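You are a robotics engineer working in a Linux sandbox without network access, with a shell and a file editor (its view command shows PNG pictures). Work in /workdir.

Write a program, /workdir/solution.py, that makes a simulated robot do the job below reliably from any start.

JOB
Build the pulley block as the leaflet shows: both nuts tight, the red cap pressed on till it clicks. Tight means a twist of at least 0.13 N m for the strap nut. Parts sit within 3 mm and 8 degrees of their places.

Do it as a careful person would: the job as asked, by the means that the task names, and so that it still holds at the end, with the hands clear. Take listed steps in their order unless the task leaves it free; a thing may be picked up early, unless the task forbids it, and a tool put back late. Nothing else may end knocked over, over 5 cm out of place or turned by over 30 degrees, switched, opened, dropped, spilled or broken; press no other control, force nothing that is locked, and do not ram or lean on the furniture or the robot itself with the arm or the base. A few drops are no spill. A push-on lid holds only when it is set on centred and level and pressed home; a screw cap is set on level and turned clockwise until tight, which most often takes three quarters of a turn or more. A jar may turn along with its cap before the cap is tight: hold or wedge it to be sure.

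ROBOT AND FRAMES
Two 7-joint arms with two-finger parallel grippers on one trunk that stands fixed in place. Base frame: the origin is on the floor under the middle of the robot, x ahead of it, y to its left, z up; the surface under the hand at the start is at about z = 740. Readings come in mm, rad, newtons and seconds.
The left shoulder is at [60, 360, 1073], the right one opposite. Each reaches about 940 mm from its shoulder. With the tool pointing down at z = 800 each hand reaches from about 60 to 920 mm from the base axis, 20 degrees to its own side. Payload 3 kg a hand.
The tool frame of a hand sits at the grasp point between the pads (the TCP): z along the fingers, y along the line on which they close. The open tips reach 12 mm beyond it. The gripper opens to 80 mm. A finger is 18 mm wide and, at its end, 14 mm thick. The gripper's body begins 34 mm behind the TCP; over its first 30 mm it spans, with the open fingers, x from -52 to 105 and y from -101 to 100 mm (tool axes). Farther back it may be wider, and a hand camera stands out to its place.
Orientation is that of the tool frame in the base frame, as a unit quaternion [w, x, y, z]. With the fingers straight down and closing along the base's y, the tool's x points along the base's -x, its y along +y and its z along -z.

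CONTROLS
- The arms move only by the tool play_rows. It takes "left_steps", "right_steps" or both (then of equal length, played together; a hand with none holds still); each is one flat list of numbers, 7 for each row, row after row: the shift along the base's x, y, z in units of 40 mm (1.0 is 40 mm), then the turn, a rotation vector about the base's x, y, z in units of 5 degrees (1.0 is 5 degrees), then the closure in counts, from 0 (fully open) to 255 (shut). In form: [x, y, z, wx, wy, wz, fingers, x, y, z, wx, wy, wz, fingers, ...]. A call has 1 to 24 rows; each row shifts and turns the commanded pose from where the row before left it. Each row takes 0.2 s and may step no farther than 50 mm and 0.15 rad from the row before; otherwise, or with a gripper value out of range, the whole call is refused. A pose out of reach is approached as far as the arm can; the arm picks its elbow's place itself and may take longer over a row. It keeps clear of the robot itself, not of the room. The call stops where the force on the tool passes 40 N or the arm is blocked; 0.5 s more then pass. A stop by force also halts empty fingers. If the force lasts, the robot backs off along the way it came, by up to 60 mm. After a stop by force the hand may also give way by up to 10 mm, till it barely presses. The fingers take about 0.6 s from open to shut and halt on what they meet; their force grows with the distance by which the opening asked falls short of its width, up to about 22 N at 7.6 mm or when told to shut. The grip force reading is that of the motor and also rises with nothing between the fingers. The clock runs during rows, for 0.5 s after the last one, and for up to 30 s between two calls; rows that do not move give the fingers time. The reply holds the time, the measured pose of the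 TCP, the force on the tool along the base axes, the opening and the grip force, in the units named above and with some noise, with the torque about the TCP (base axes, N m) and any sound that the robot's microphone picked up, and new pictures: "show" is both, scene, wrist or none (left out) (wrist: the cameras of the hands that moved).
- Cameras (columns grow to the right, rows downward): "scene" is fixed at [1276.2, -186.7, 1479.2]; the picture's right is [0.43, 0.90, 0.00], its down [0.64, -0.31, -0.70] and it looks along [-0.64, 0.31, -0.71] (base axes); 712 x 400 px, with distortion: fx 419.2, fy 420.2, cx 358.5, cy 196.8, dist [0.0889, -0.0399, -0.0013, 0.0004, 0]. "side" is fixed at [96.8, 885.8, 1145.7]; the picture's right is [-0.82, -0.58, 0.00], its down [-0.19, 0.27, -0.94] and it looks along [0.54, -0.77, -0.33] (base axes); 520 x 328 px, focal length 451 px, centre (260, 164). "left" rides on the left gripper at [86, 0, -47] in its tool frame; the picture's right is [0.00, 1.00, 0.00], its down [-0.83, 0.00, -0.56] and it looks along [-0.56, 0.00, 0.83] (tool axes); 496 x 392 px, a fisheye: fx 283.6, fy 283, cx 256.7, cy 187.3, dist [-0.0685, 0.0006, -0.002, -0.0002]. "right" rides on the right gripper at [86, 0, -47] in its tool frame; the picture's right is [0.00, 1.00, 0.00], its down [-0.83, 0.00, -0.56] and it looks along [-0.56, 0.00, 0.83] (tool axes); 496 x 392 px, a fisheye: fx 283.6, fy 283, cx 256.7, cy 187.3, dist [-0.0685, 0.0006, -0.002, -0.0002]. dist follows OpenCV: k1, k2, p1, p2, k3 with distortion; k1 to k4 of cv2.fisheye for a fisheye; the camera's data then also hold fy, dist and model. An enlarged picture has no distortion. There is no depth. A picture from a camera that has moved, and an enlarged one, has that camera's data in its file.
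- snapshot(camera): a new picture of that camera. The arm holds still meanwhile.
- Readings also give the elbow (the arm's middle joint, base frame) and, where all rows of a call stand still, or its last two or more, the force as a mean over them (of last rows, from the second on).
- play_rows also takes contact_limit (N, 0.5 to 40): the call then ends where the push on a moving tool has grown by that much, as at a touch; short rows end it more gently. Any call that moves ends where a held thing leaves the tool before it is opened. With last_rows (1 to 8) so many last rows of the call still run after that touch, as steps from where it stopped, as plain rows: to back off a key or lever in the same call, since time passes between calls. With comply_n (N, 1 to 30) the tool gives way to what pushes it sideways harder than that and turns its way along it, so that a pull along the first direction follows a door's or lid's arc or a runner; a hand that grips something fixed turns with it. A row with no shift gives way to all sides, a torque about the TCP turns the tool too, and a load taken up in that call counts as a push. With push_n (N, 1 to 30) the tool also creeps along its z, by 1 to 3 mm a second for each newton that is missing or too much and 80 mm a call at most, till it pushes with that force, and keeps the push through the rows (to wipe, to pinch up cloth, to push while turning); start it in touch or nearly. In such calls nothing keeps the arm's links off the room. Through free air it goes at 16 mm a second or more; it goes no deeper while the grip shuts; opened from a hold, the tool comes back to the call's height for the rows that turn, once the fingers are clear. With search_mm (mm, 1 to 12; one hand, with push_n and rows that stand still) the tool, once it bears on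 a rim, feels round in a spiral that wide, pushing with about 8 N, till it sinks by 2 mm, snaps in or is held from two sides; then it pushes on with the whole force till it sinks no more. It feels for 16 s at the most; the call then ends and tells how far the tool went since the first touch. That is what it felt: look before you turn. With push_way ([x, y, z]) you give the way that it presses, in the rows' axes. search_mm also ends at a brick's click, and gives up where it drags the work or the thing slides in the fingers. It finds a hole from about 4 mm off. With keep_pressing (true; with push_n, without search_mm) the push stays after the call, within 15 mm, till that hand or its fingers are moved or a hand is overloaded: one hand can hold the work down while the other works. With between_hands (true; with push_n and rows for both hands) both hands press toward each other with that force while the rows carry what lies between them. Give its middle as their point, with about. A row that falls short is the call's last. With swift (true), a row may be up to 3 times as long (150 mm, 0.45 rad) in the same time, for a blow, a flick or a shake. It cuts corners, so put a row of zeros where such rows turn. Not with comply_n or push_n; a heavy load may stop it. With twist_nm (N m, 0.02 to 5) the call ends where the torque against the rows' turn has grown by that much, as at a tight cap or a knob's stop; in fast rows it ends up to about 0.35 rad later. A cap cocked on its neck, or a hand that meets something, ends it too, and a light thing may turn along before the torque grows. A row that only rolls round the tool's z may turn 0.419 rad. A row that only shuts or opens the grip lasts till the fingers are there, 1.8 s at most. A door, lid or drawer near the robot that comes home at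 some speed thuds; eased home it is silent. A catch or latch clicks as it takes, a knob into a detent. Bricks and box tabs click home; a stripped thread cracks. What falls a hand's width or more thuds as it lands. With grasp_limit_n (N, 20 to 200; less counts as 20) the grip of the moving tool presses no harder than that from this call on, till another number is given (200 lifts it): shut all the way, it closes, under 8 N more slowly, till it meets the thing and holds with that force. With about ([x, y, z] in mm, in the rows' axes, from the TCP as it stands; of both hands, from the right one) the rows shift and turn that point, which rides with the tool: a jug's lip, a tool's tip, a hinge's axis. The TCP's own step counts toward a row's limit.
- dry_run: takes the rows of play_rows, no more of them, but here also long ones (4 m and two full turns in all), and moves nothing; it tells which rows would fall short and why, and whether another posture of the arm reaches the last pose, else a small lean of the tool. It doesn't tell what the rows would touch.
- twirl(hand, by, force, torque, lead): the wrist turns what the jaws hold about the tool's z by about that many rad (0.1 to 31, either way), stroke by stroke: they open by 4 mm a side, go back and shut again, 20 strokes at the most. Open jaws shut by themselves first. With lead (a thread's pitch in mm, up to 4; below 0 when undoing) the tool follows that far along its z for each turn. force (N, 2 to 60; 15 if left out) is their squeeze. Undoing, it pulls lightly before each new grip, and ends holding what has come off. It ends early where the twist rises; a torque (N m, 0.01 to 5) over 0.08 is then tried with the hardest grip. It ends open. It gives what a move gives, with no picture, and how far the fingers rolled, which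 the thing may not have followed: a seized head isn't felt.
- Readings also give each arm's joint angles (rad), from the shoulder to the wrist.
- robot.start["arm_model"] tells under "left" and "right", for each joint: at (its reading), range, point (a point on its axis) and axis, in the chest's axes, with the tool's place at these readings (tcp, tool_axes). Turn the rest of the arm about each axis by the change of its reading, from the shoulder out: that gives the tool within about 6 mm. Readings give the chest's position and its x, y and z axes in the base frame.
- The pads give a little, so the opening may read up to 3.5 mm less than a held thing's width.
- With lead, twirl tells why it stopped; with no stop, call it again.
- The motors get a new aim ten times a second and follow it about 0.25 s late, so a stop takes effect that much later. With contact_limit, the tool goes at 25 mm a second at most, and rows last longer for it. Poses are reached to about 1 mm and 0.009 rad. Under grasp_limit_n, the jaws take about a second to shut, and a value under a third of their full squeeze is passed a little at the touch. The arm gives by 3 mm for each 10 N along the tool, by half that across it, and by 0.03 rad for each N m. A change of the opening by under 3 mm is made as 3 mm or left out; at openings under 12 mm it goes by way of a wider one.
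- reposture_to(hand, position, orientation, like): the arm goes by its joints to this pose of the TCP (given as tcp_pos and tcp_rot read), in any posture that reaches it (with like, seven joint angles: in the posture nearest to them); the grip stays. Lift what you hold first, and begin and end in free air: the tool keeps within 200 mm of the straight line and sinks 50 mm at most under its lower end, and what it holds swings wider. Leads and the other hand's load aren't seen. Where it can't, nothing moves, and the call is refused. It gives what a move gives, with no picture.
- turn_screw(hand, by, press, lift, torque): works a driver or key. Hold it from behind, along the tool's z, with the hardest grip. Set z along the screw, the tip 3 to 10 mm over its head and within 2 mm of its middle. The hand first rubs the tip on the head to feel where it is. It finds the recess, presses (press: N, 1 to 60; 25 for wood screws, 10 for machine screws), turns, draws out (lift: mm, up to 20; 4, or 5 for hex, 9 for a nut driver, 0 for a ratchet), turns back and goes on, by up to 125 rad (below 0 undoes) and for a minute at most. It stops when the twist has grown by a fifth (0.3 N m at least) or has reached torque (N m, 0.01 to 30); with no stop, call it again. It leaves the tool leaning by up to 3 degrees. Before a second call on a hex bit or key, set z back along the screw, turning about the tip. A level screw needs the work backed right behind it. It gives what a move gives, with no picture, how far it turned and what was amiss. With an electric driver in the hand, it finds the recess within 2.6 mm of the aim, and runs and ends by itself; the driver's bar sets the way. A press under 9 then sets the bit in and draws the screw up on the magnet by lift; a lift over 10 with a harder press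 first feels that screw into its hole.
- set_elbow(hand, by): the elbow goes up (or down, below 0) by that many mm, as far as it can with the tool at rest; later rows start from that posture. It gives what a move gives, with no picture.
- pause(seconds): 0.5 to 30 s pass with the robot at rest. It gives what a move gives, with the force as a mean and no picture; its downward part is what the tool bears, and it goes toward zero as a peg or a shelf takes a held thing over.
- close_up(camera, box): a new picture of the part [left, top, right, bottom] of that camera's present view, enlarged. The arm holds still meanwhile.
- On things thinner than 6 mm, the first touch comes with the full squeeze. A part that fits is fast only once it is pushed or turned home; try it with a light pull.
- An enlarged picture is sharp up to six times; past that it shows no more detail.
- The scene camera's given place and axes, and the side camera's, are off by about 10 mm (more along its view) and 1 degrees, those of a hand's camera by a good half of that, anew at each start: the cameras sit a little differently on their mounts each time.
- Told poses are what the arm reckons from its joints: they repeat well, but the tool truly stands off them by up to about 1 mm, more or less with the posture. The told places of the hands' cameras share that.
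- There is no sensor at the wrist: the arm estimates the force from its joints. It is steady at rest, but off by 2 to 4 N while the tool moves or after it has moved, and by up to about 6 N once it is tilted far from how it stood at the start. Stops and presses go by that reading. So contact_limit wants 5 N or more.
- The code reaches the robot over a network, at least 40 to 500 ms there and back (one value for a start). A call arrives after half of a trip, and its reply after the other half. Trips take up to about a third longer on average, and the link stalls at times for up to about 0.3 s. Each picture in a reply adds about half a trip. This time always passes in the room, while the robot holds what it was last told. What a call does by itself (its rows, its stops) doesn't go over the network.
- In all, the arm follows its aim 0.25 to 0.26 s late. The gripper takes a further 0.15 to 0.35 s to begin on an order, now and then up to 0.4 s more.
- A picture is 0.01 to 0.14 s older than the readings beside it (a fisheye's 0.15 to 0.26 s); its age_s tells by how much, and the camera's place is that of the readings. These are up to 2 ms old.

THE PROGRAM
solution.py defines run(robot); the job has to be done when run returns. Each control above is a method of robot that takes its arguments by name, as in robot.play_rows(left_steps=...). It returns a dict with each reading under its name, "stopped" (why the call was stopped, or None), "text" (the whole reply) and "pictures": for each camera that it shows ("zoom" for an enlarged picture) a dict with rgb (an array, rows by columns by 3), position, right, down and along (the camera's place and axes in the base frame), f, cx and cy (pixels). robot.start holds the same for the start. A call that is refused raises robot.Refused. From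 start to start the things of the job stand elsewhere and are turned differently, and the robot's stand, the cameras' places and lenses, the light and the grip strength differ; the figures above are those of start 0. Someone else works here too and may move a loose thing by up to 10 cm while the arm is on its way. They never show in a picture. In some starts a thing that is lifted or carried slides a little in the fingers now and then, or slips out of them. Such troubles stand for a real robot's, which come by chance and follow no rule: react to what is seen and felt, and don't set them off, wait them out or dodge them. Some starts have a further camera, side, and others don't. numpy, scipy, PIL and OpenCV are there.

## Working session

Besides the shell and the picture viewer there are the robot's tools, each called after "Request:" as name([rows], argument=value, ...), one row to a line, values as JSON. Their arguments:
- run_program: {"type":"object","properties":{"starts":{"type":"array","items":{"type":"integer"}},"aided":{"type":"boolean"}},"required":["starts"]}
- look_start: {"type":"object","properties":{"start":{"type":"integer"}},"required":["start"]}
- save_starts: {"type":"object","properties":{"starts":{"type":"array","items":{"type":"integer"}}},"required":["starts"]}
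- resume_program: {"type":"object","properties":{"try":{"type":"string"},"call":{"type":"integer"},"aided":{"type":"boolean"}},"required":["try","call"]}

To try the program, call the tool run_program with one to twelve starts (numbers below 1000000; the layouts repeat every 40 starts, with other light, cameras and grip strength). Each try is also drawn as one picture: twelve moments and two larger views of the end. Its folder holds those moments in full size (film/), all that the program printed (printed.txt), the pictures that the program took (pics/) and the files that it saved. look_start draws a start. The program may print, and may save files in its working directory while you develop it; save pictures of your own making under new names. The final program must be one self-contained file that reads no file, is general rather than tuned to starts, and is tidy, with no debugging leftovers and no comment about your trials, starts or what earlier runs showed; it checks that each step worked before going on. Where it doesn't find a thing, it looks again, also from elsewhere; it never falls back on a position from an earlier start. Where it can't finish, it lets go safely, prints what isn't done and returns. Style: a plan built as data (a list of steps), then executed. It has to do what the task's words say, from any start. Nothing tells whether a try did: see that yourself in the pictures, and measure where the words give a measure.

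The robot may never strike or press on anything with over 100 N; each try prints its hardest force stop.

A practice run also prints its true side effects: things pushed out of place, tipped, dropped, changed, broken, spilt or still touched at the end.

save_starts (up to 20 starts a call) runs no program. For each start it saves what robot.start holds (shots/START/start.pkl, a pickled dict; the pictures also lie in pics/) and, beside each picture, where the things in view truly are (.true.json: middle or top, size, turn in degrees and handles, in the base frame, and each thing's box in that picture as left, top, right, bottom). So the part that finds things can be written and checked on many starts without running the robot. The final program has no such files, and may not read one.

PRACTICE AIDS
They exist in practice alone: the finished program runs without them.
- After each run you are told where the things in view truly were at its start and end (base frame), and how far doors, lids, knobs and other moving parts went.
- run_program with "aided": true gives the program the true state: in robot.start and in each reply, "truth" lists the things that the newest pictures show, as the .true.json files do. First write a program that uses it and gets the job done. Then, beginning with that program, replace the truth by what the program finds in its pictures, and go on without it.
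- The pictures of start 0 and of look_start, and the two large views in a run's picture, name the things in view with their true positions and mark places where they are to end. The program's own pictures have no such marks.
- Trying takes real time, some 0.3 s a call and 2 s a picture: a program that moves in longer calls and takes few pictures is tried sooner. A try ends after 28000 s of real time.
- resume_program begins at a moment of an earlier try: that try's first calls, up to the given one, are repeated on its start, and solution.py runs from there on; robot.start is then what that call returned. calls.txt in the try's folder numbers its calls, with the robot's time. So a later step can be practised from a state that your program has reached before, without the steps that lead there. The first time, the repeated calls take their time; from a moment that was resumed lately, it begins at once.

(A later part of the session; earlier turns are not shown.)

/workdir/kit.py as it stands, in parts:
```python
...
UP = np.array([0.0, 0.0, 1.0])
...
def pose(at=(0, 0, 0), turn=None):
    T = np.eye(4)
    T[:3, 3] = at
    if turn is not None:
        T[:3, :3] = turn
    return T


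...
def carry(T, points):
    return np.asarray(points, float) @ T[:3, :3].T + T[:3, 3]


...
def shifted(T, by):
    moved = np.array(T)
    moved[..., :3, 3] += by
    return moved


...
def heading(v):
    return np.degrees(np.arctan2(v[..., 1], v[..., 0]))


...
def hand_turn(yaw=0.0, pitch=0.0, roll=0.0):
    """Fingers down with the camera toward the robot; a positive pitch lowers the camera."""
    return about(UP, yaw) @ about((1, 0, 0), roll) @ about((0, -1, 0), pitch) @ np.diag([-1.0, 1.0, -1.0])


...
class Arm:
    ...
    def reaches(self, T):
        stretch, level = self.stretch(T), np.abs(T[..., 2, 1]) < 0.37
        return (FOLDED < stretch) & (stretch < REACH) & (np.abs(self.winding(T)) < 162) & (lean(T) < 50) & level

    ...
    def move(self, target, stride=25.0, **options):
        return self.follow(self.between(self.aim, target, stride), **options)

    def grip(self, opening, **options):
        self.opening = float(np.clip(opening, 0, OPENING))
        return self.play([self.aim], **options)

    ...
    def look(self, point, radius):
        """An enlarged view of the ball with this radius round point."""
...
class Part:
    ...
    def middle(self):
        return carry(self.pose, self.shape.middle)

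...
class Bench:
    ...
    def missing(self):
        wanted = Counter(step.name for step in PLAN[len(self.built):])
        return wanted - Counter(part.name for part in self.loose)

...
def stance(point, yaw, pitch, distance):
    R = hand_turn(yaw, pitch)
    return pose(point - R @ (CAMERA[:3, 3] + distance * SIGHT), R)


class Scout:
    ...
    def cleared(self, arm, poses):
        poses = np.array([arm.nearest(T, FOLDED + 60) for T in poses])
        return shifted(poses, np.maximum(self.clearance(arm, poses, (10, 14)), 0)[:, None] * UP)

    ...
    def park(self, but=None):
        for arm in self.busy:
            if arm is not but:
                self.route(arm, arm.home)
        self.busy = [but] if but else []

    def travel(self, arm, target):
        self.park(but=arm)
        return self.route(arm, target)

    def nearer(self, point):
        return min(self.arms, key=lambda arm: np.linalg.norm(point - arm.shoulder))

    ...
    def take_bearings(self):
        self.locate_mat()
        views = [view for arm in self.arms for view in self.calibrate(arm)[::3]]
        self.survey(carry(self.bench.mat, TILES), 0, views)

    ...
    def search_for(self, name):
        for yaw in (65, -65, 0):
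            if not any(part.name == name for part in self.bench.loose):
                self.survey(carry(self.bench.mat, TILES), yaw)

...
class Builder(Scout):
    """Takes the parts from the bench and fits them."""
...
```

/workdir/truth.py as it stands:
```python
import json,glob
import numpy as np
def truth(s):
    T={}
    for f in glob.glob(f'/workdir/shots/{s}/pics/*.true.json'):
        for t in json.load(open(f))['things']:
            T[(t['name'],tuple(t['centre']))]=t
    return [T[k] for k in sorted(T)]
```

View /workdir/runs/023_start4/fits0.jpg

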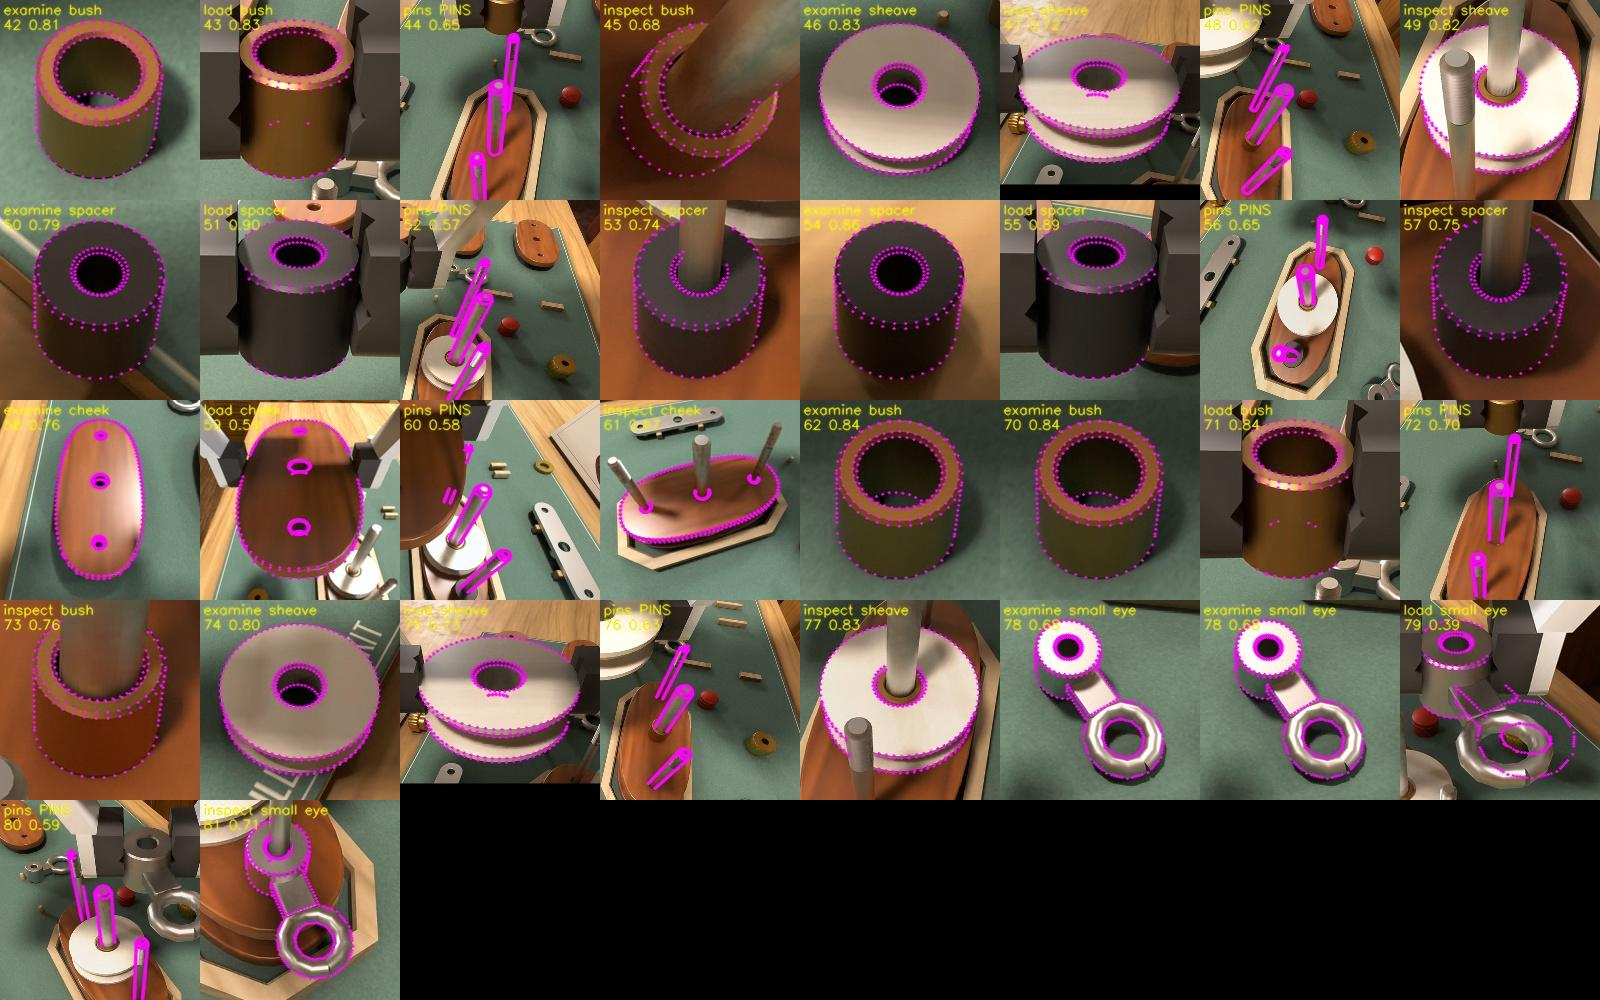

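View /workdir/runs/023_start22/fits0.jpg

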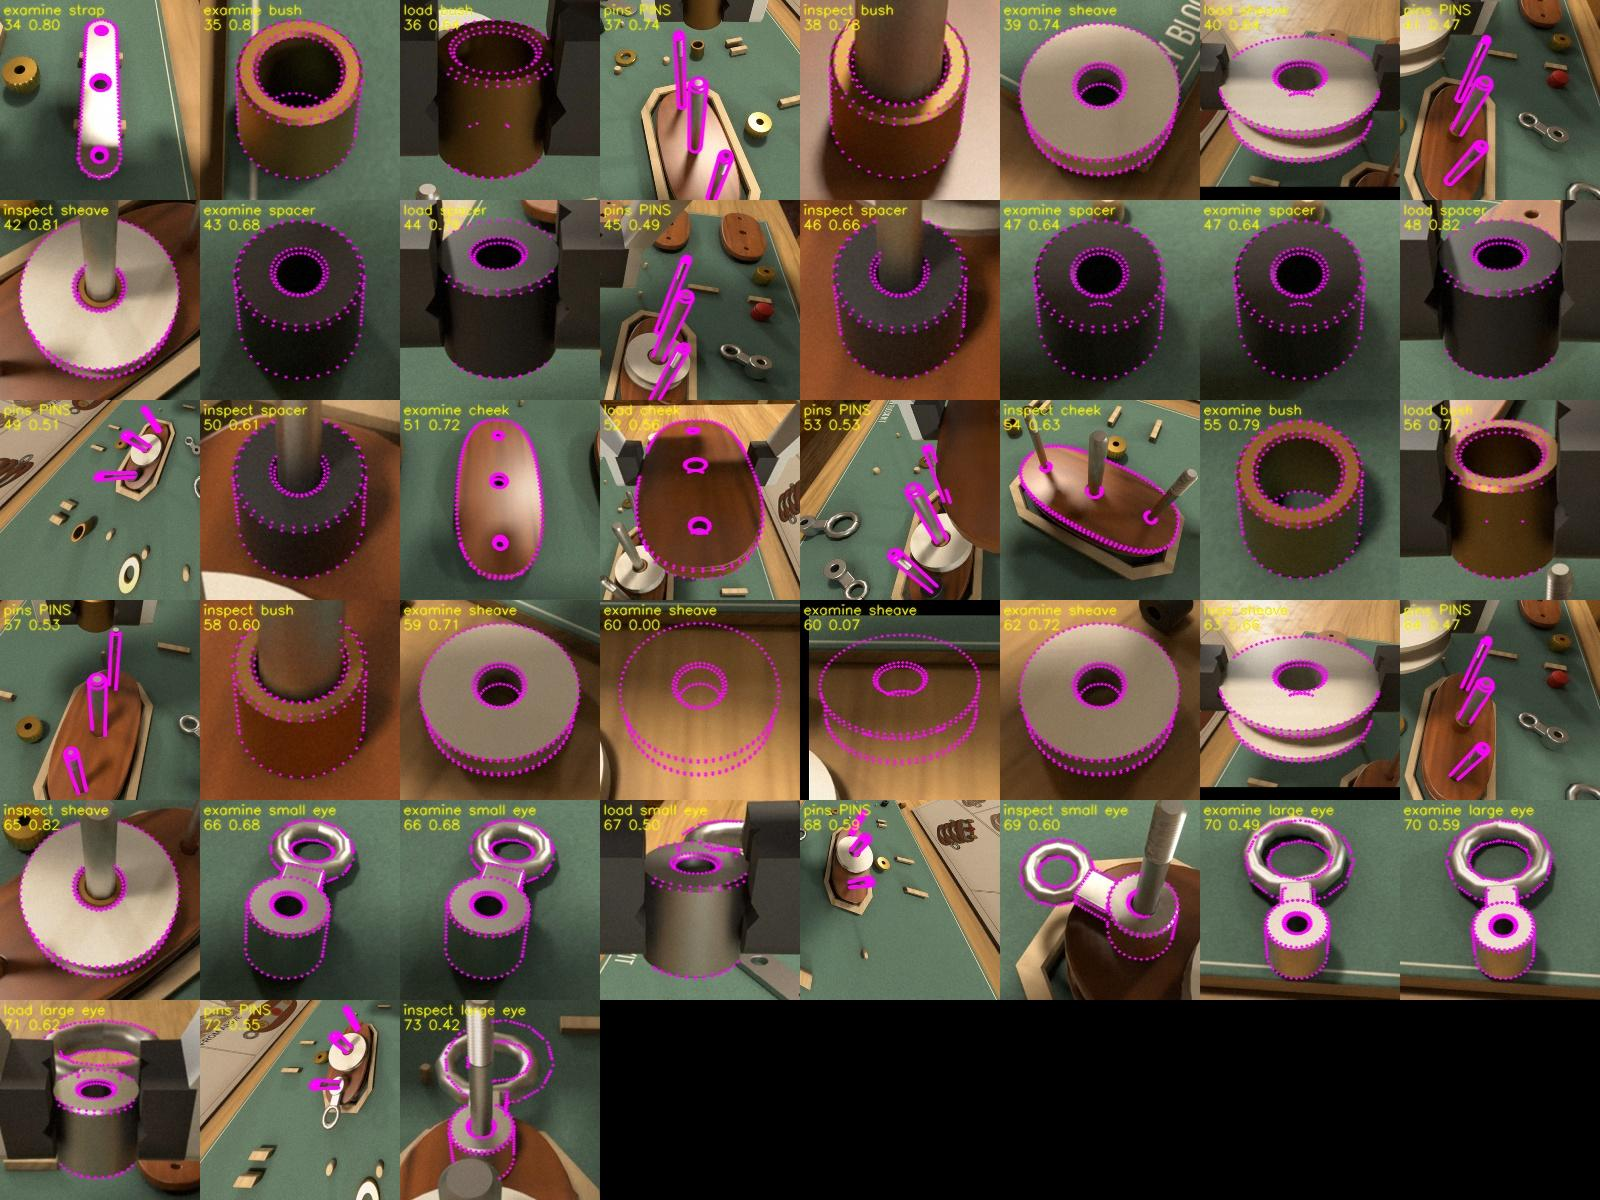

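```bash
cd /workdir && awk '/STEP 0 /,/STEP 2 /' runs/023_start1/trace.txt | cut -c1-200; echo; awk '/STEP 14 /,/STEP 15 /' runs/023_start11/trace.txt | cut -c1-260;  echo; grep -h "JOINTS\|reposture\|REACH" runs/023_start*/trace.txt | cut -c1-200 | wc -l; grep "reposture\|REACH" runs/023_start*/trace.txt | cut -c1-130
```

```text
  69  116.0 STEP 0 bush cpu 84
  72  153.3      fit examine strap pic 34 sup 0.78 d [-1.4 -0.3 1.5] rot [-1.4 2.0 -1.3]
  78  167.9     play_rows r {'contact_limit': 7.0} tcp [774.8 -51.1 766.0] F [0.0 1.3 1.8] w 31.3    
  79  169.4   fetch strap r (774 -51 766 y89 p0 r0)->(545 -95 762 y59 p0 r0) drop 4 cost 38 RELAY w 21.6 g 31
  81  176.1     play_rows r {'contact_limit': 7.0} tcp [545.4 -95.9 762.4] F [1.0 0.2 0.4] w 21.6    
  84  181.5      fit examine bush pic 35 sup 0.82 d [-0.5 -0.4 0.2] rot [-0.7 0.2 -1.8]
  90  191.8     play_rows r {'contact_limit': 7.0} tcp [525.9 117.5 762.8] F [1.0 0.1 0.6] w 25.6    
  92  195.1   fetch FAILED
  94  197.9      fit examine bush pic 36 sup 0.83 d [-0.9 -0.0 0.5] rot [-0.6 0.3 0.5]
  99  206.1     play_rows r {'contact_limit': 7.0} tcp [512.4 59.9 775.3] F [-0.2 -0.3 2.9] w 24.8 STOP:stopped in row 5 (right hand): the force on the tool changed by as much as was asked; the comman
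  99  206.1   fetch FAILED
 102  214.8      fit examine bush pic 37 sup 0.04 d [-1.3 -4.2 3.3] rot [-1.0 -1.0 0.1]
 102  214.8      fit examine bush pic 37 sup 0.25 d [-14.2 8.6 0.6] rot [-3.5 88.6 3.6]
 102  214.8 LOST in examine [526 118 756]
 104  218.9      seen spacer 0.33 [516 202 757] tilt 88 pic 38
 104  218.9      seen bush 0.74 [541 51 753] tilt 3 pic 38
 104  218.9 survey done; missing {} cpu 101
 107  230.1      fit examine bush pic 39 sup 0.85 d [0.4 -1.0 -0.1] rot [-0.8 0.1 -1.4]
 112  238.6     play_rows r {'contact_limit': 7.0} tcp [614.0 121.2 763.4] F [0.7 0.1 0.3] w 24.8    
 113  240.0   fetch bush r (614 120 763 y90 p0 r0)->(665 -50 812 y74 p0 r0) drop 39 cost 4 w 14.4 g 32
 115  243.4      fit load bush pic 40 sup 0.72 d [0.0 1.0 0.1] rot [-0.6 0.0 0.0]
 116  243.4      fit pins PINS pic 41 sup 0.75 d [-0.0 0.6 -0.5] rot [0.0 -0.0 0.2]
 116  243.4      base [665.2 -49.9 748.5] 90.1
 119  251.3     play_rows r {'contact_limit': 7.0} tcp [665.6 -51.0 812.2] F [-0.5 -0.4 0.3] w 14.4    
 119  251.3   bring True bottom 49.6 lat [0.2 -0.3]
 122  258.2      fit inspect bush pic 42 sup 0.68 d [-0.1 -0.8 1.2] rot [0.1 0.4 0.1]
 124  263.9      fit inspect bush pic 43 sup 0.76 d [-0.3 -0.8 1.1] rot [-0.2 0.1 0.0]
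 124  263.9   SEAT bush [-0.8 0.3 1.1] tilt 0.2 yaw 0.0
 124  263.9 STEP 1 sheave cpu 104
 127  272.0      fit examine sheave pic 44 sup 0.78 d [0.3 0.4 0.4] rot [0.0 -0.1 -0.2]
 132  281.1     play_rows l {'contact_limit': 7.0} tcp [682.4 369.7 754.1] F [1.5 -0.8 1.8] w 65.2    
 133  283.0   fetch sheave l (683 369 754 y-45 p0 r0)->(665 -49 812 y-74 p0 r0) drop 40 cost 4 w 55.1 g 31
 135  288.0      fit load sheave pic 45 sup 0.66 d [0.0 0.0 0.0] rot [0.0 -0.2 0.3]
 136  288.0      fit pins PINS pic 46 sup 0.53 d [0.3 -0.3 0.1] rot [0.0 -0.2 -0.3]
 136  288.0      base [665.6 -50.2 748.6] 89.8
 141  298.5     play_rows l {'contact_limit': 7.0} tcp [665.6 -49.6 812.3] F [0.5 -0.8 2.3] w 55.1    
 141  298.5   bring True bottom 49.5 lat [-0.1 0.1]
 144  303.3      fit inspect sheave pic 47 sup 0.83 d [-0.7 0.5 1.4] rot [0.2 0.3 -0.5]
 144  303.3   SEAT sheave [0.5 0.8 1.4] tilt 0.4 yaw -0.5
 144  303.3 STEP 2 spacer cpu 105

 335  619.4 STEP 14 cheek cpu 119
 338  627.5      fit examine cheek pic 91 sup 0.71 d [0.5 0.6 -0.2] rot [0.1 -0.6 -0.1]
 344  637.2     play_rows r {'contact_limit': 7.0} tcp [863.2 -190.8 768.7] F [-1.7 -0.3 -1.2] w 79.9    
 345  639.0   fetch cheek r (863 -191 768 y89 p12 r-5)->(764 77 831 y89 p12 r-5) drop 0 cost 33 grip w59 c12 a6 w 57.2 g 26
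 347  643.2      fit load cheek pic 92 sup 0.36 d [0.8 -1.2 1.8] rot [-0.4 -0.7 -1.7]
 348  643.2      fit pins PINS pic 93 sup 0.53 d [0.7 -0.9 -0.0] rot [0.0 -0.0 -0.0]
 348  643.2      base [765.7 100.2 749.0] 89.9
 351  649.0     play_rows r {'contact_limit': 7.0} tcp [765.1 76.9 853.5] F [-3.7 -2.5 -0.8] w 57.2 STOP:stopped in row 4 (right hand): the force on the tool changed by as much as was asked; the commanded pose now lies on the row's line, as far along as t   
 354  652.2      fit load cheek pic 94 sup 0.49 d [-0.6 2.6 -0.7] rot [0.4 -0.5 -1.1]
 355  652.2      fit pins PINS pic 95 sup 0.46 d [-0.5 0.3 0.2] rot [0.0 0.0 -0.3]
 355  652.2      base [765.2 100.5 749.2] 89.6
 361  662.3     play_rows r {'contact_limit': 7.0} tcp [764.8 75.8 830.4] F [-1.6 -1.0 -0.5] w 57.2    
 361  662.3   bring True bottom 70.0 lat [-0.1 0.0]
 364  665.6      fit inspect cheek pic 96 sup 0.64 d [-0.2 -0.2 -0.0] rot [-0.5 -0.8 0.3]
 364  665.6   SEAT cheek [-0.2 0.2 -0.0] tilt 1.0 yaw 0.3
 364  665.6 STEP 15 strap cpu 122

17
runs/023_start3/trace.txt:  54   89.7     reposture_to l {'position': [540.1, 519.8, 1020.2], 'orientation': [0.001, 0.001, 1.0, 0
runs/023_start6/trace.txt: 321  657.2     reposture_to r {'position': [540.5, -519.4, 1019.9], 'orientation': [0.0, 0.001, 1.0, -0
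runs/023_start8/trace.txt:  54  101.2     reposture_to l {'position': [540.2, 520.2, 1020.3], 'orientation': [0.002, 0.003, 1.0, 0
runs/023_start8/trace.txt: 462 1196.0     reposture_to r {'position': [540.5, -518.6, 1020.4], 'orientation': [0.001, 0.001, 1.0, 
```

```bash
cd /workdir && for s in 0 1 3 4 6 8 11 22; do echo == $s; grep -m1 "base \[" runs/023_start$s/trace.txt; grep -B3 -A6 "LOST in check_hold" runs/023_start$s/trace.txt | cut -c1-170; done; grep twirl runs/023_start[01]/trace.txt | cut -c1-330; cat runs/023_start0/printed.txt; tail -5 runs/023_start0/calls.txt | cut -c1-300
```

```text
== 0
  87  184.9      base [715.8 99.9 748.8] 89.9
== 1
 116  243.4      base [665.2 -49.9 748.5] 90.1
== 3
 109  203.9      base [614.7 50.4 748.9] 89.9
 304  526.7     play_rows l {'contact_limit': 7.0} tcp [517.7 416.4 760.0] F [-0.4 -0.8 -0.9] w 65.0    
 305  528.4   fetch sheave l (517 416 760 y-90 p5 r0)->(614 49 817 y-75 p-6 r0) drop 0 cost 1 w 54.0 g 44
 306  530.0     play_rows l {} tcp [531.0 385.0 796.6] F [-0.4 -0.3 -0.6] w 0.0 STOP:stopped in row 5 (left hand): the held thing left the tool; the commanded pose is now
 306  530.0 LOST in check_hold [530 384 790]
 308  533.5      seen nut 0.32 [461 390 763] tilt 86 pic 83
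 308  533.5      seen strap 0.31 [462 347 753] tilt 12 pic 83
 308  533.5      seen strap 0.33 [463 346 751] tilt 16 pic 83
 308  533.5      seen sheave 0.51 [515 414 756] tilt 9 pic 83
 308  533.5      seen nut 0.49 [635 410 752] tilt 91 pic 83
 308  533.5      seen sheave 0.77 [517 414 754] tilt 13 pic 83
== 4
  98  240.2      base [716.1 0.6 749.0] 90.0
 176  403.6     play_rows l {'contact_limit': 7.0} tcp [751.1 150.0 763.4] F [0.3 0.4 3.2] w 24.3    
 177  405.0   fetch bush l (751 149 763 y-59 p0 r0)->(715 0 812 y-74 p0 r0) drop 17 cost 2 w 14.9 g 30
 178  406.5     play_rows l {} tcp [751.7 150.0 803.3] F [-0.2 1.5 0.4] w 0.0 STOP:stopped in row 4 (left hand): the held thing left the tool; the commanded pose is now t
 178  406.5 LOST in check_hold [752 150 796]
 180  409.6      seen bush 0.81 [752 149 756] tilt 2 pic 63
 180  409.6      seen large eye 0.28 [825 27 755] tilt 7 pic 63
 182  416.5      seen spacer 0.30 [826 45 755] tilt 1 pic 64
 182  416.5      seen strap 0.57 [825 1 760] tilt 1 pic 64
 182  416.5      seen spacer 0.46 [925 31 749] tilt 89 pic 64
 182  416.5      seen spacer 0.36 [904 -23 749] tilt 91 pic 64
== 6
 110  248.0      base [715.0 50.6 749.0] 90.0
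== 8
  97  206.0      base [614.6 50.6 748.9] 89.9
== 11
  92  191.0      base [765.2 100.1 748.6] 90.0
== 22
  91  170.3      base [664.8 -48.6 748.9] 90.1
runs/023_start0/trace.txt: 400  778.2     twirl l {'by': 6.3, 'force': 15, 'torque': 0.2, 'lead': 1.0} tcp [715.0 143.8 853.0] F [0.5 -1.1 1.2] w 32.0   rolled 6.283 
runs/023_start0/trace.txt: 401  847.1     twirl l {'by': 20, 'force': 15, 'torque': 0.2, 'lead': 1.0} tcp [714.7 144.8 850.3] F [1.8 -1.4 1.2] w 32.0   rolled 18.675 
runs/023_start0/trace.txt: 402  911.3     twirl l {'by': 20, 'force': 15, 'torque': 0.2, 'lead': 1.0} tcp [714.4 144.6 847.2] F [0.3 0.7 0.6] w 32.0 STOP:the twist at the wrist rose to the torque asked for  rolled 12.636 
runs/023_start0/trace.txt: 403  922.7     twirl l {'by': 20, 'force': 15, 'torque': 0.2, 'lead': 1.0} tcp [715.5 144.9 847.7] F [-1.3 0.1 1.9] w 32.0 STOP:the twist at the wrist rose to the torque asked for  rolled 0.035 
runs/023_start0/trace.txt: 435 1005.8     twirl r {'by': 6.3, 'force': 15, 'torque': 0.2, 'lead': 1.0} tcp [711.2 56.7 853.0] F [-0.3 -0.5 3.6] w 32.0   rolled 6.301 
runs/023_start0/trace.txt: 436 1066.7     twirl r {'by': 20, 'force': 15, 'torque': 0.2, 'lead': 1.0} tcp [711.1 55.5 849.5] F [0.7 -1.1 2.8] w 32.0   rolled 18.151 
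runs/023_start0/trace.txt: 437 1131.3     twirl r {'by': 20, 'force': 15, 'torque': 0.2, 'lead': 1.0} tcp [711.1 55.7 847.7] F [0.4 1.4 3.2] w 32.0 STOP:the twist at the wrist rose to the torque asked for  rolled 13.491 
runs/023_start0/trace.txt: 438 1142.9     twirl r {'by': 20, 'force': 15, 'torque': 0.2, 'lead': 1.0} tcp [710.6 55.7 847.5] F [1.3 0.6 3.0] w 32.0 STOP:the twist at the wrist rose to the torque asked for  rolled 0.035 
runs/023_start1/trace.txt: 406  825.6     twirl r {'by': 6.3, 'force': 15, 'torque': 0.2, 'lead': 1.0} tcp [665.3 -6.8 852.7] F [0.6 -0.4 0.3] w 33.1   rolled 6.301 
runs/023_start1/trace.txt: 407  888.0     twirl r {'by': 20, 'force': 15, 'torque': 0.2, 'lead': 1.0} tcp [663.8 -7.7 850.2] F [1.7 -1.2 0.5] w 32.0   rolled 18.675 
runs/023_start1/trace.txt: 408  955.0     twirl r {'by': 20, 'force': 15, 'torque': 0.2, 'lead': 1.0} tcp [664.0 -8.7 848.3] F [-0.8 -0.7 -1.6] w 32.0 STOP:the twist at the wrist rose to the torque asked for  rolled 13.142 
runs/023_start1/trace.txt: 409  967.1     twirl r {'by': 20, 'force': 15, 'torque': 0.2, 'lead': 1.0} tcp [664.4 -8.9 848.5] F [-0.3 -1.3 0.6] w 32.0 STOP:the twist at the wrist rose to the torque asked for  rolled 0.035 
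runs/023_start1/trace.txt: 429 1016.9     twirl r {'by': 6.3, 'force': 15, 'torque': 0.2, 'lead': 1.0} tcp [663.4 -96.3 853.2] F [-1.6 -0.8 0.1] w 32.0   rolled 6.283 
runs/023_start1/trace.txt: 430 1086.9     twirl r {'by': 20, 'force': 15, 'torque': 0.2, 'lead': 1.0} tcp [663.3 -95.9 849.9] F [1.5 -0.4 0.2] w 32.0   rolled 18.85 
runs/023_start1/trace.txt: 431 1153.5     twirl r {'by': 20, 'force': 15, 'torque': 0.2, 'lead': 1.0} tcp [663.1 -96.8 846.6] F [0.5 0.3 0.5] w 32.0 STOP:the twist at the wrist rose to the torque asked for  rolled 13.317 
runs/023_start1/trace.txt: 432 1165.6     twirl r {'by': 20, 'force': 15, 'torque': 0.2, 'lead': 1.0} tcp [662.6 -96.2 846.7] F [-0.5 0.1 -0.1] w 32.0 STOP:the twist at the wrist rose to the torque asked for  rolled 0.035 
The pulley block is built.
at 19 cap calls 497 pics 118 cpu 134 real 4914 MB 191
493 1240.4 s play_rows
494 1241.6 s play_rows
495 1243.8 s play_rows
496 1244.0 s close_up
497 1247.9 s play_rows
```

```bash
cd /workdir && cat dev/plan1.py dev/rec1.py; cat py; ls runs/02[012]* ; cat shots/0/pics/000_scene.true.json | head -c 1500
```

```text
from dv import *
import sys,time
from truth import truth
NAME={'bronze bush':'bush','black spacer':'spacer','white sheave':'sheave','teak cheek':'cheek','steel strap':'strap','small becket eye':'small eye','large head eye':'large eye'}
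class R: start=pickle.load(open('/workdir/shots/0/start.pkl','rb'))
link=Link(R); arms=[Arm(link,s) for s in('left','right')]
def bench_of(s):
    T=truth(s); st=[x for x in T if 'strap' in x['name']][0]['centre']
    b=Bench(pose((st[0]-110,st[1],749)))
    try: old=[Part(n,p) for n,p in pickle.load(open(f'/workdir/dev/lay_{s}.pkl','rb'))[1]]
    except FileNotFoundError: old=[]
    for x in T:
        if x['name'] not in NAME: continue
        n=NAME[x['name']]; t=min(x['tilt'],180-x['tilt']); c=np.array(x['centre'])+[0,0,.5]
        near=[p for p in old if p.name==n and np.linalg.norm(p.middle-c)<6]
        if near and (t>3 or 'eye' in n): Rm=near[0].pose[:3,:3]
        elif n=='sheave': Rm=about(UP,90)@about((0,1,0),t)
        else: Rm=about(UP,x['yaw'])@about((0,1,0),t)
        p=Part(n,pose(c-Rm@KINDS[n].shape.middle,Rm))
        if n not in('cheek','strap'): sk=carry(p.pose,p.shape.skin); p.pose[2,3]-=(sk[:,2]-b.floor(sk)).min()
        b.loose.append(p.plain())
    b.loose+=[p for p in old if p.name in('nut','cap','washer')]
    return b
def desc(T):
    R=T[:3,:3]; yaw=heading(R[:,1])-90; r=about(UP,-yaw)@R
    return '(%d %d %d y%d p%d r%d)'%(*T[:3,3],wrap(yaw),np.degrees(np.arctan2(r[0,2],-r[2,2])),np.degrees(np.arcsin(R[2,1])))
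def text(m): return '%s %s %s->%s drop %.0f cost %.0f%s'%(m.part.name,m.arm.side[0],desc(m.pick),desc(m.put),(m.put@inverse(m.pick)@m.frame)[2,3]-m.goal[2,3],m.cost,('' if m.final else ' RELAY')+(' grip w%.0f c%.0f a%.0f'%(m.grip.width,m.grip.cost,m.grip.aside) if m.grip.cost>4.5 else ''))
if __name__=='__main__':
  verbose='-v' in sys.argv
  for s in map(int,[a for a in sys.argv[1:] if a!='-v']):
    b=bench_of(s); t=time.time(); notes=[]
    for part in list(b.loose):
        if np.linalg.norm(part.middle-b.mat[:3,3])<170:
            pl=Planner(arms,b,part,[x for x in PLAN if x.name==part.name][-1])
            if pl.threatened():
                m=pl.relay()
                if verbose or not m or part.name!='strap' or m.cost>52: notes.append('STAGE '+(text(m) if m else 'NONE '+part.name))
                if m: b.loose.remove(part); b.loose.append(m.outcome())
    for step in PLAN:
        for k in range(4):
            parts=[p for p in b.loose if p.name==step.name] if k==0 else [part]
            if not parts: break
            m=next_move(arms,b,parts,step)
            if m is None: notes.append('NONE %s %s'%(step.name,[((p.middle-b.mat[:3,3]).round(),round(p.tilt)) for p in parts])); b.loose.remove(parts[0]); break
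            if verbose or m.cost>(24 if m.final else 45): notes.append(text(m))
            b.loose.remove(m.part)
            if m.final: break
            part=m.outcome(); b.loose.append(part)
        b.built.append(step)
    [print(s,'%.0fs'%(time.time()-t),n) for n in notes]; sys.stdout.flush()
from dv import *
import sys,time,kit,os
from truth import truth
NAME={'bronze bush':'bush','black spacer':'spacer','white sheave':'sheave','teak cheek':'cheek','steel strap':'strap','small becket eye':'small eye','large head eye':'large eye'}
real=kit.identify
for run in sys.argv[1:]:
    tiles,mat=survey_data(run); b=Bench(mat); log=[]
    def ident(v,px,bench,names):
        r=real(v,px,bench,names); log.append((v,px,*r)); return r
    kit.identify=ident; t=time.time(); rest=recognise(tiles,b); t=time.time()-t
    s=int(run.split('start')[1]); errs=[]
    for x in truth(s):
        if x['name'] not in NAME: continue
        d=[(np.linalg.norm(p.middle-x['centre']),p) for p in b.loose if p.name==NAME[x['name']]]
        d,p=min(d,key=lambda a:a[0],default=(99,None))
        if d>3.5 or abs(min(x['tilt'],180-x['tilt'])-p.tilt)>4: errs.append((x['name'],x['centre'],x['tilt'],p and (p.middle-x['centre'],round(p.tilt))))
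    acc=[l for l in log if l[3] and any(np.linalg.norm(l[3].middle-p.middle)<8 and p.name==l[3].name for p in b.loose)]; rej=[l for l in log if not any(l is a for a in acc)]
    print(s,'%d seeds %.0fs'%(len(log),t),dict(b.missing()),'low',sorted((round(float(l[2]),2),l[3].name) for l in acc)[:3],'rej',sorted((round(float(l[2]),2),l[3].name) for l in rej if l[3])[-2:],errs)
    print('    ',[(p.name,*(p.middle-mat[:3,3]).round().astype(int).tolist(),round(p.tilt)) for p in b.loose if p.name in('nut','cap','washer')],flush=True)
    
    sheet([draw(l[0],l[3].shape,l[3].pose,size=160,text='%s %.2f'%(l[3].name,l[2])) for l in rej if l[2]>.42]+[draw(l[0],l[3].shape,l[3].pose,size=160,text='OK %s %.2f'%(l[3].name,l[2])) for l in acc if l[2]<.66],10,f'/tmp/rec_{s}.png')
#!/bin/bash
PYTHONPATH=/workdir:/workdir/dev:$PYTHONPATH exec python3 "$@"
runs/020_start0:
calls.txt
film.png
fits.pkl
fits0.jpg
printed.txt
solution.py
trace.txt

runs/020_start3:
calls.txt
film.png
fits.pkl
fits0.jpg
printed.txt
solution.py
trace.txt

runs/021_start3:
calls.txt
film.png
printed.txt
solution.py

runs/022_start3:
calls.txt
film.png
printed.txt
solution.py
{"time_s": 0.0, "things": [{"name": "bronze bush", "centre": [556.0, 257.0, 756.0], "size": [16.0, 16.0, 14.0], "yaw": 112.0, "tilt": 0, "foot_top_z": [749.0, 763.0], "box": [385, 162, 391, 169]}, {"name": "white sheave", "centre": [597.0, 464.0, 753.0], "size": [56.0, 56.0, 14.0], "yaw": -74.0, "tilt": 13, "foot_top_z": [738.0, 768.0], "box": [451, 145, 472, 162]}, {"name": "black spacer", "centre": [617.0, 342.0, 756.0], "size": [18.0, 18.0, 15.0], "yaw": -172.0, "tilt": 0, "foot_top_z": [749.0, 764.0], "box": [424, 166, 432, 174]}, {"name": "black spacer", "centre": [611.0, 391.0, 756.0], "size": [18.0, 18.0, 15.0], "yaw": 176.0, "tilt":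 0, "foot_top_z": [749.0, 764.0], "box": [438, 158, 446, 167]}, {"name": "teak cheek", "centre": [610.0, -168.0, 760.0], "size": [126.0, 59.0, 7.0], "yaw": -90.0, "tilt": 0, "foot_top_z": [757.0, 764.0], "box": [204, 219, 262, 249]}, {"name": "bronze bush", "centre": [850.0, 266.0, 756.0], "size": [16.0, 16.0, 14.0], "yaw": 56.0, "tilt": 0, "foot_top_z": [749.0, 763.0], "box": [452, 238, 461, 248]}, {"name": "white sheave", "centre": [749.0, 485.0, 747.0], "size": [56.0, 56.0, 14.0], "yaw": -83.0, "tilt": 0, "foot_top_z": [740.0, 754.0], "box": [492, 177, 516, 197]}, {"name": "small becket eye", "centre": [622.0, 129.0, 755.0], "size": [48.0, 22.0, 15.0], "yaw": -174.0, "tilt": 11, "foot_top_z": [743.0, 767.0], "box": [349, 192, 363, 204]}, {"name": "large head eye", "centre": [602.0, 64.0, 755.0], "size": [61.0, 38.0, 15.0], "yaw": -168.0,
```

```bash
cd /workdir && cat > dev/expA.py <<'EOF'
"""Survey, then views of cap and nuts from many sides; then move the base to see where the marks go."""
import tracer, kit, pickle, time, cv2, numpy as np
from kit import *
OUT=open('views.pkl','wb')
def save(tag,v,*more):
    d={k:x for k,x in v.__dict__.items() if k not in('rgb','slopes','layers')}; d['png']=cv2.imencode('.png',v.rgb)[1]
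    pickle.dump((tag,d,*more),OUT); OUT.flush()
def run(robot):
    b=Builder(robot); real=kit.recognise; seen=set()
    def rec(views,bench):
        for v in views:
            if v.n not in seen: seen.add(v.n); save('tile',v,bench.mat)
        return real(views,bench)
    kit.recognise=rec
    b.take_bearings(); b.search_for('cap')
    print([(p.name,*p.middle.round().astype(int).tolist(),round(p.tilt)) for p in b.bench.loose if p.name in('nut','cap')],dict(b.bench.missing()))
    for p in sorted(b.bench.loose,key=lambda p:p.middle[1]):
        if p.name=='cap' or p.name=='nut' and p.tilt>20:
            arm=b.nearer(p.middle); facing=heading(p.middle-arm.shoulder)
            for yaw,pitch in((0,0),(0,-24),(0,24),(60,10),(110,10),(-60,10),(-110,10),(-150,10)):
                T=b.cleared(arm,[stance(p.middle,facing+yaw,pitch,140)])[0]
                if not arm.reaches(T): continue
                b.travel(arm,T); save(p.name,arm.look(p.middle,26),p.pose,b.bench.mat)
    arm=b.nearer(b.bench.base[:3,3]); T=pose(carry(b.bench.base,80*UP),hand_turn(0))
    arm.grip(30); b.travel(arm,shifted(T,40*UP)); arm.move(T); arm.grip(0); arm.move(shifted(T,14*UP))
    arm.move(pose(T[:3,3]+[0,0,14],hand_turn(25))); arm.move(pose(T[:3,3]+[0,0,8],hand_turn(25)),contact_limit=6); arm.grip(40); arm.move(shifted(arm.aim,60*UP))
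    b.park()
EOF
cat > solution.py <<'EOF'
import sys; sys.path[:0]=['/workdir','/workdir/dev']
from expA import run
EOF
```

```text
(no output)
```

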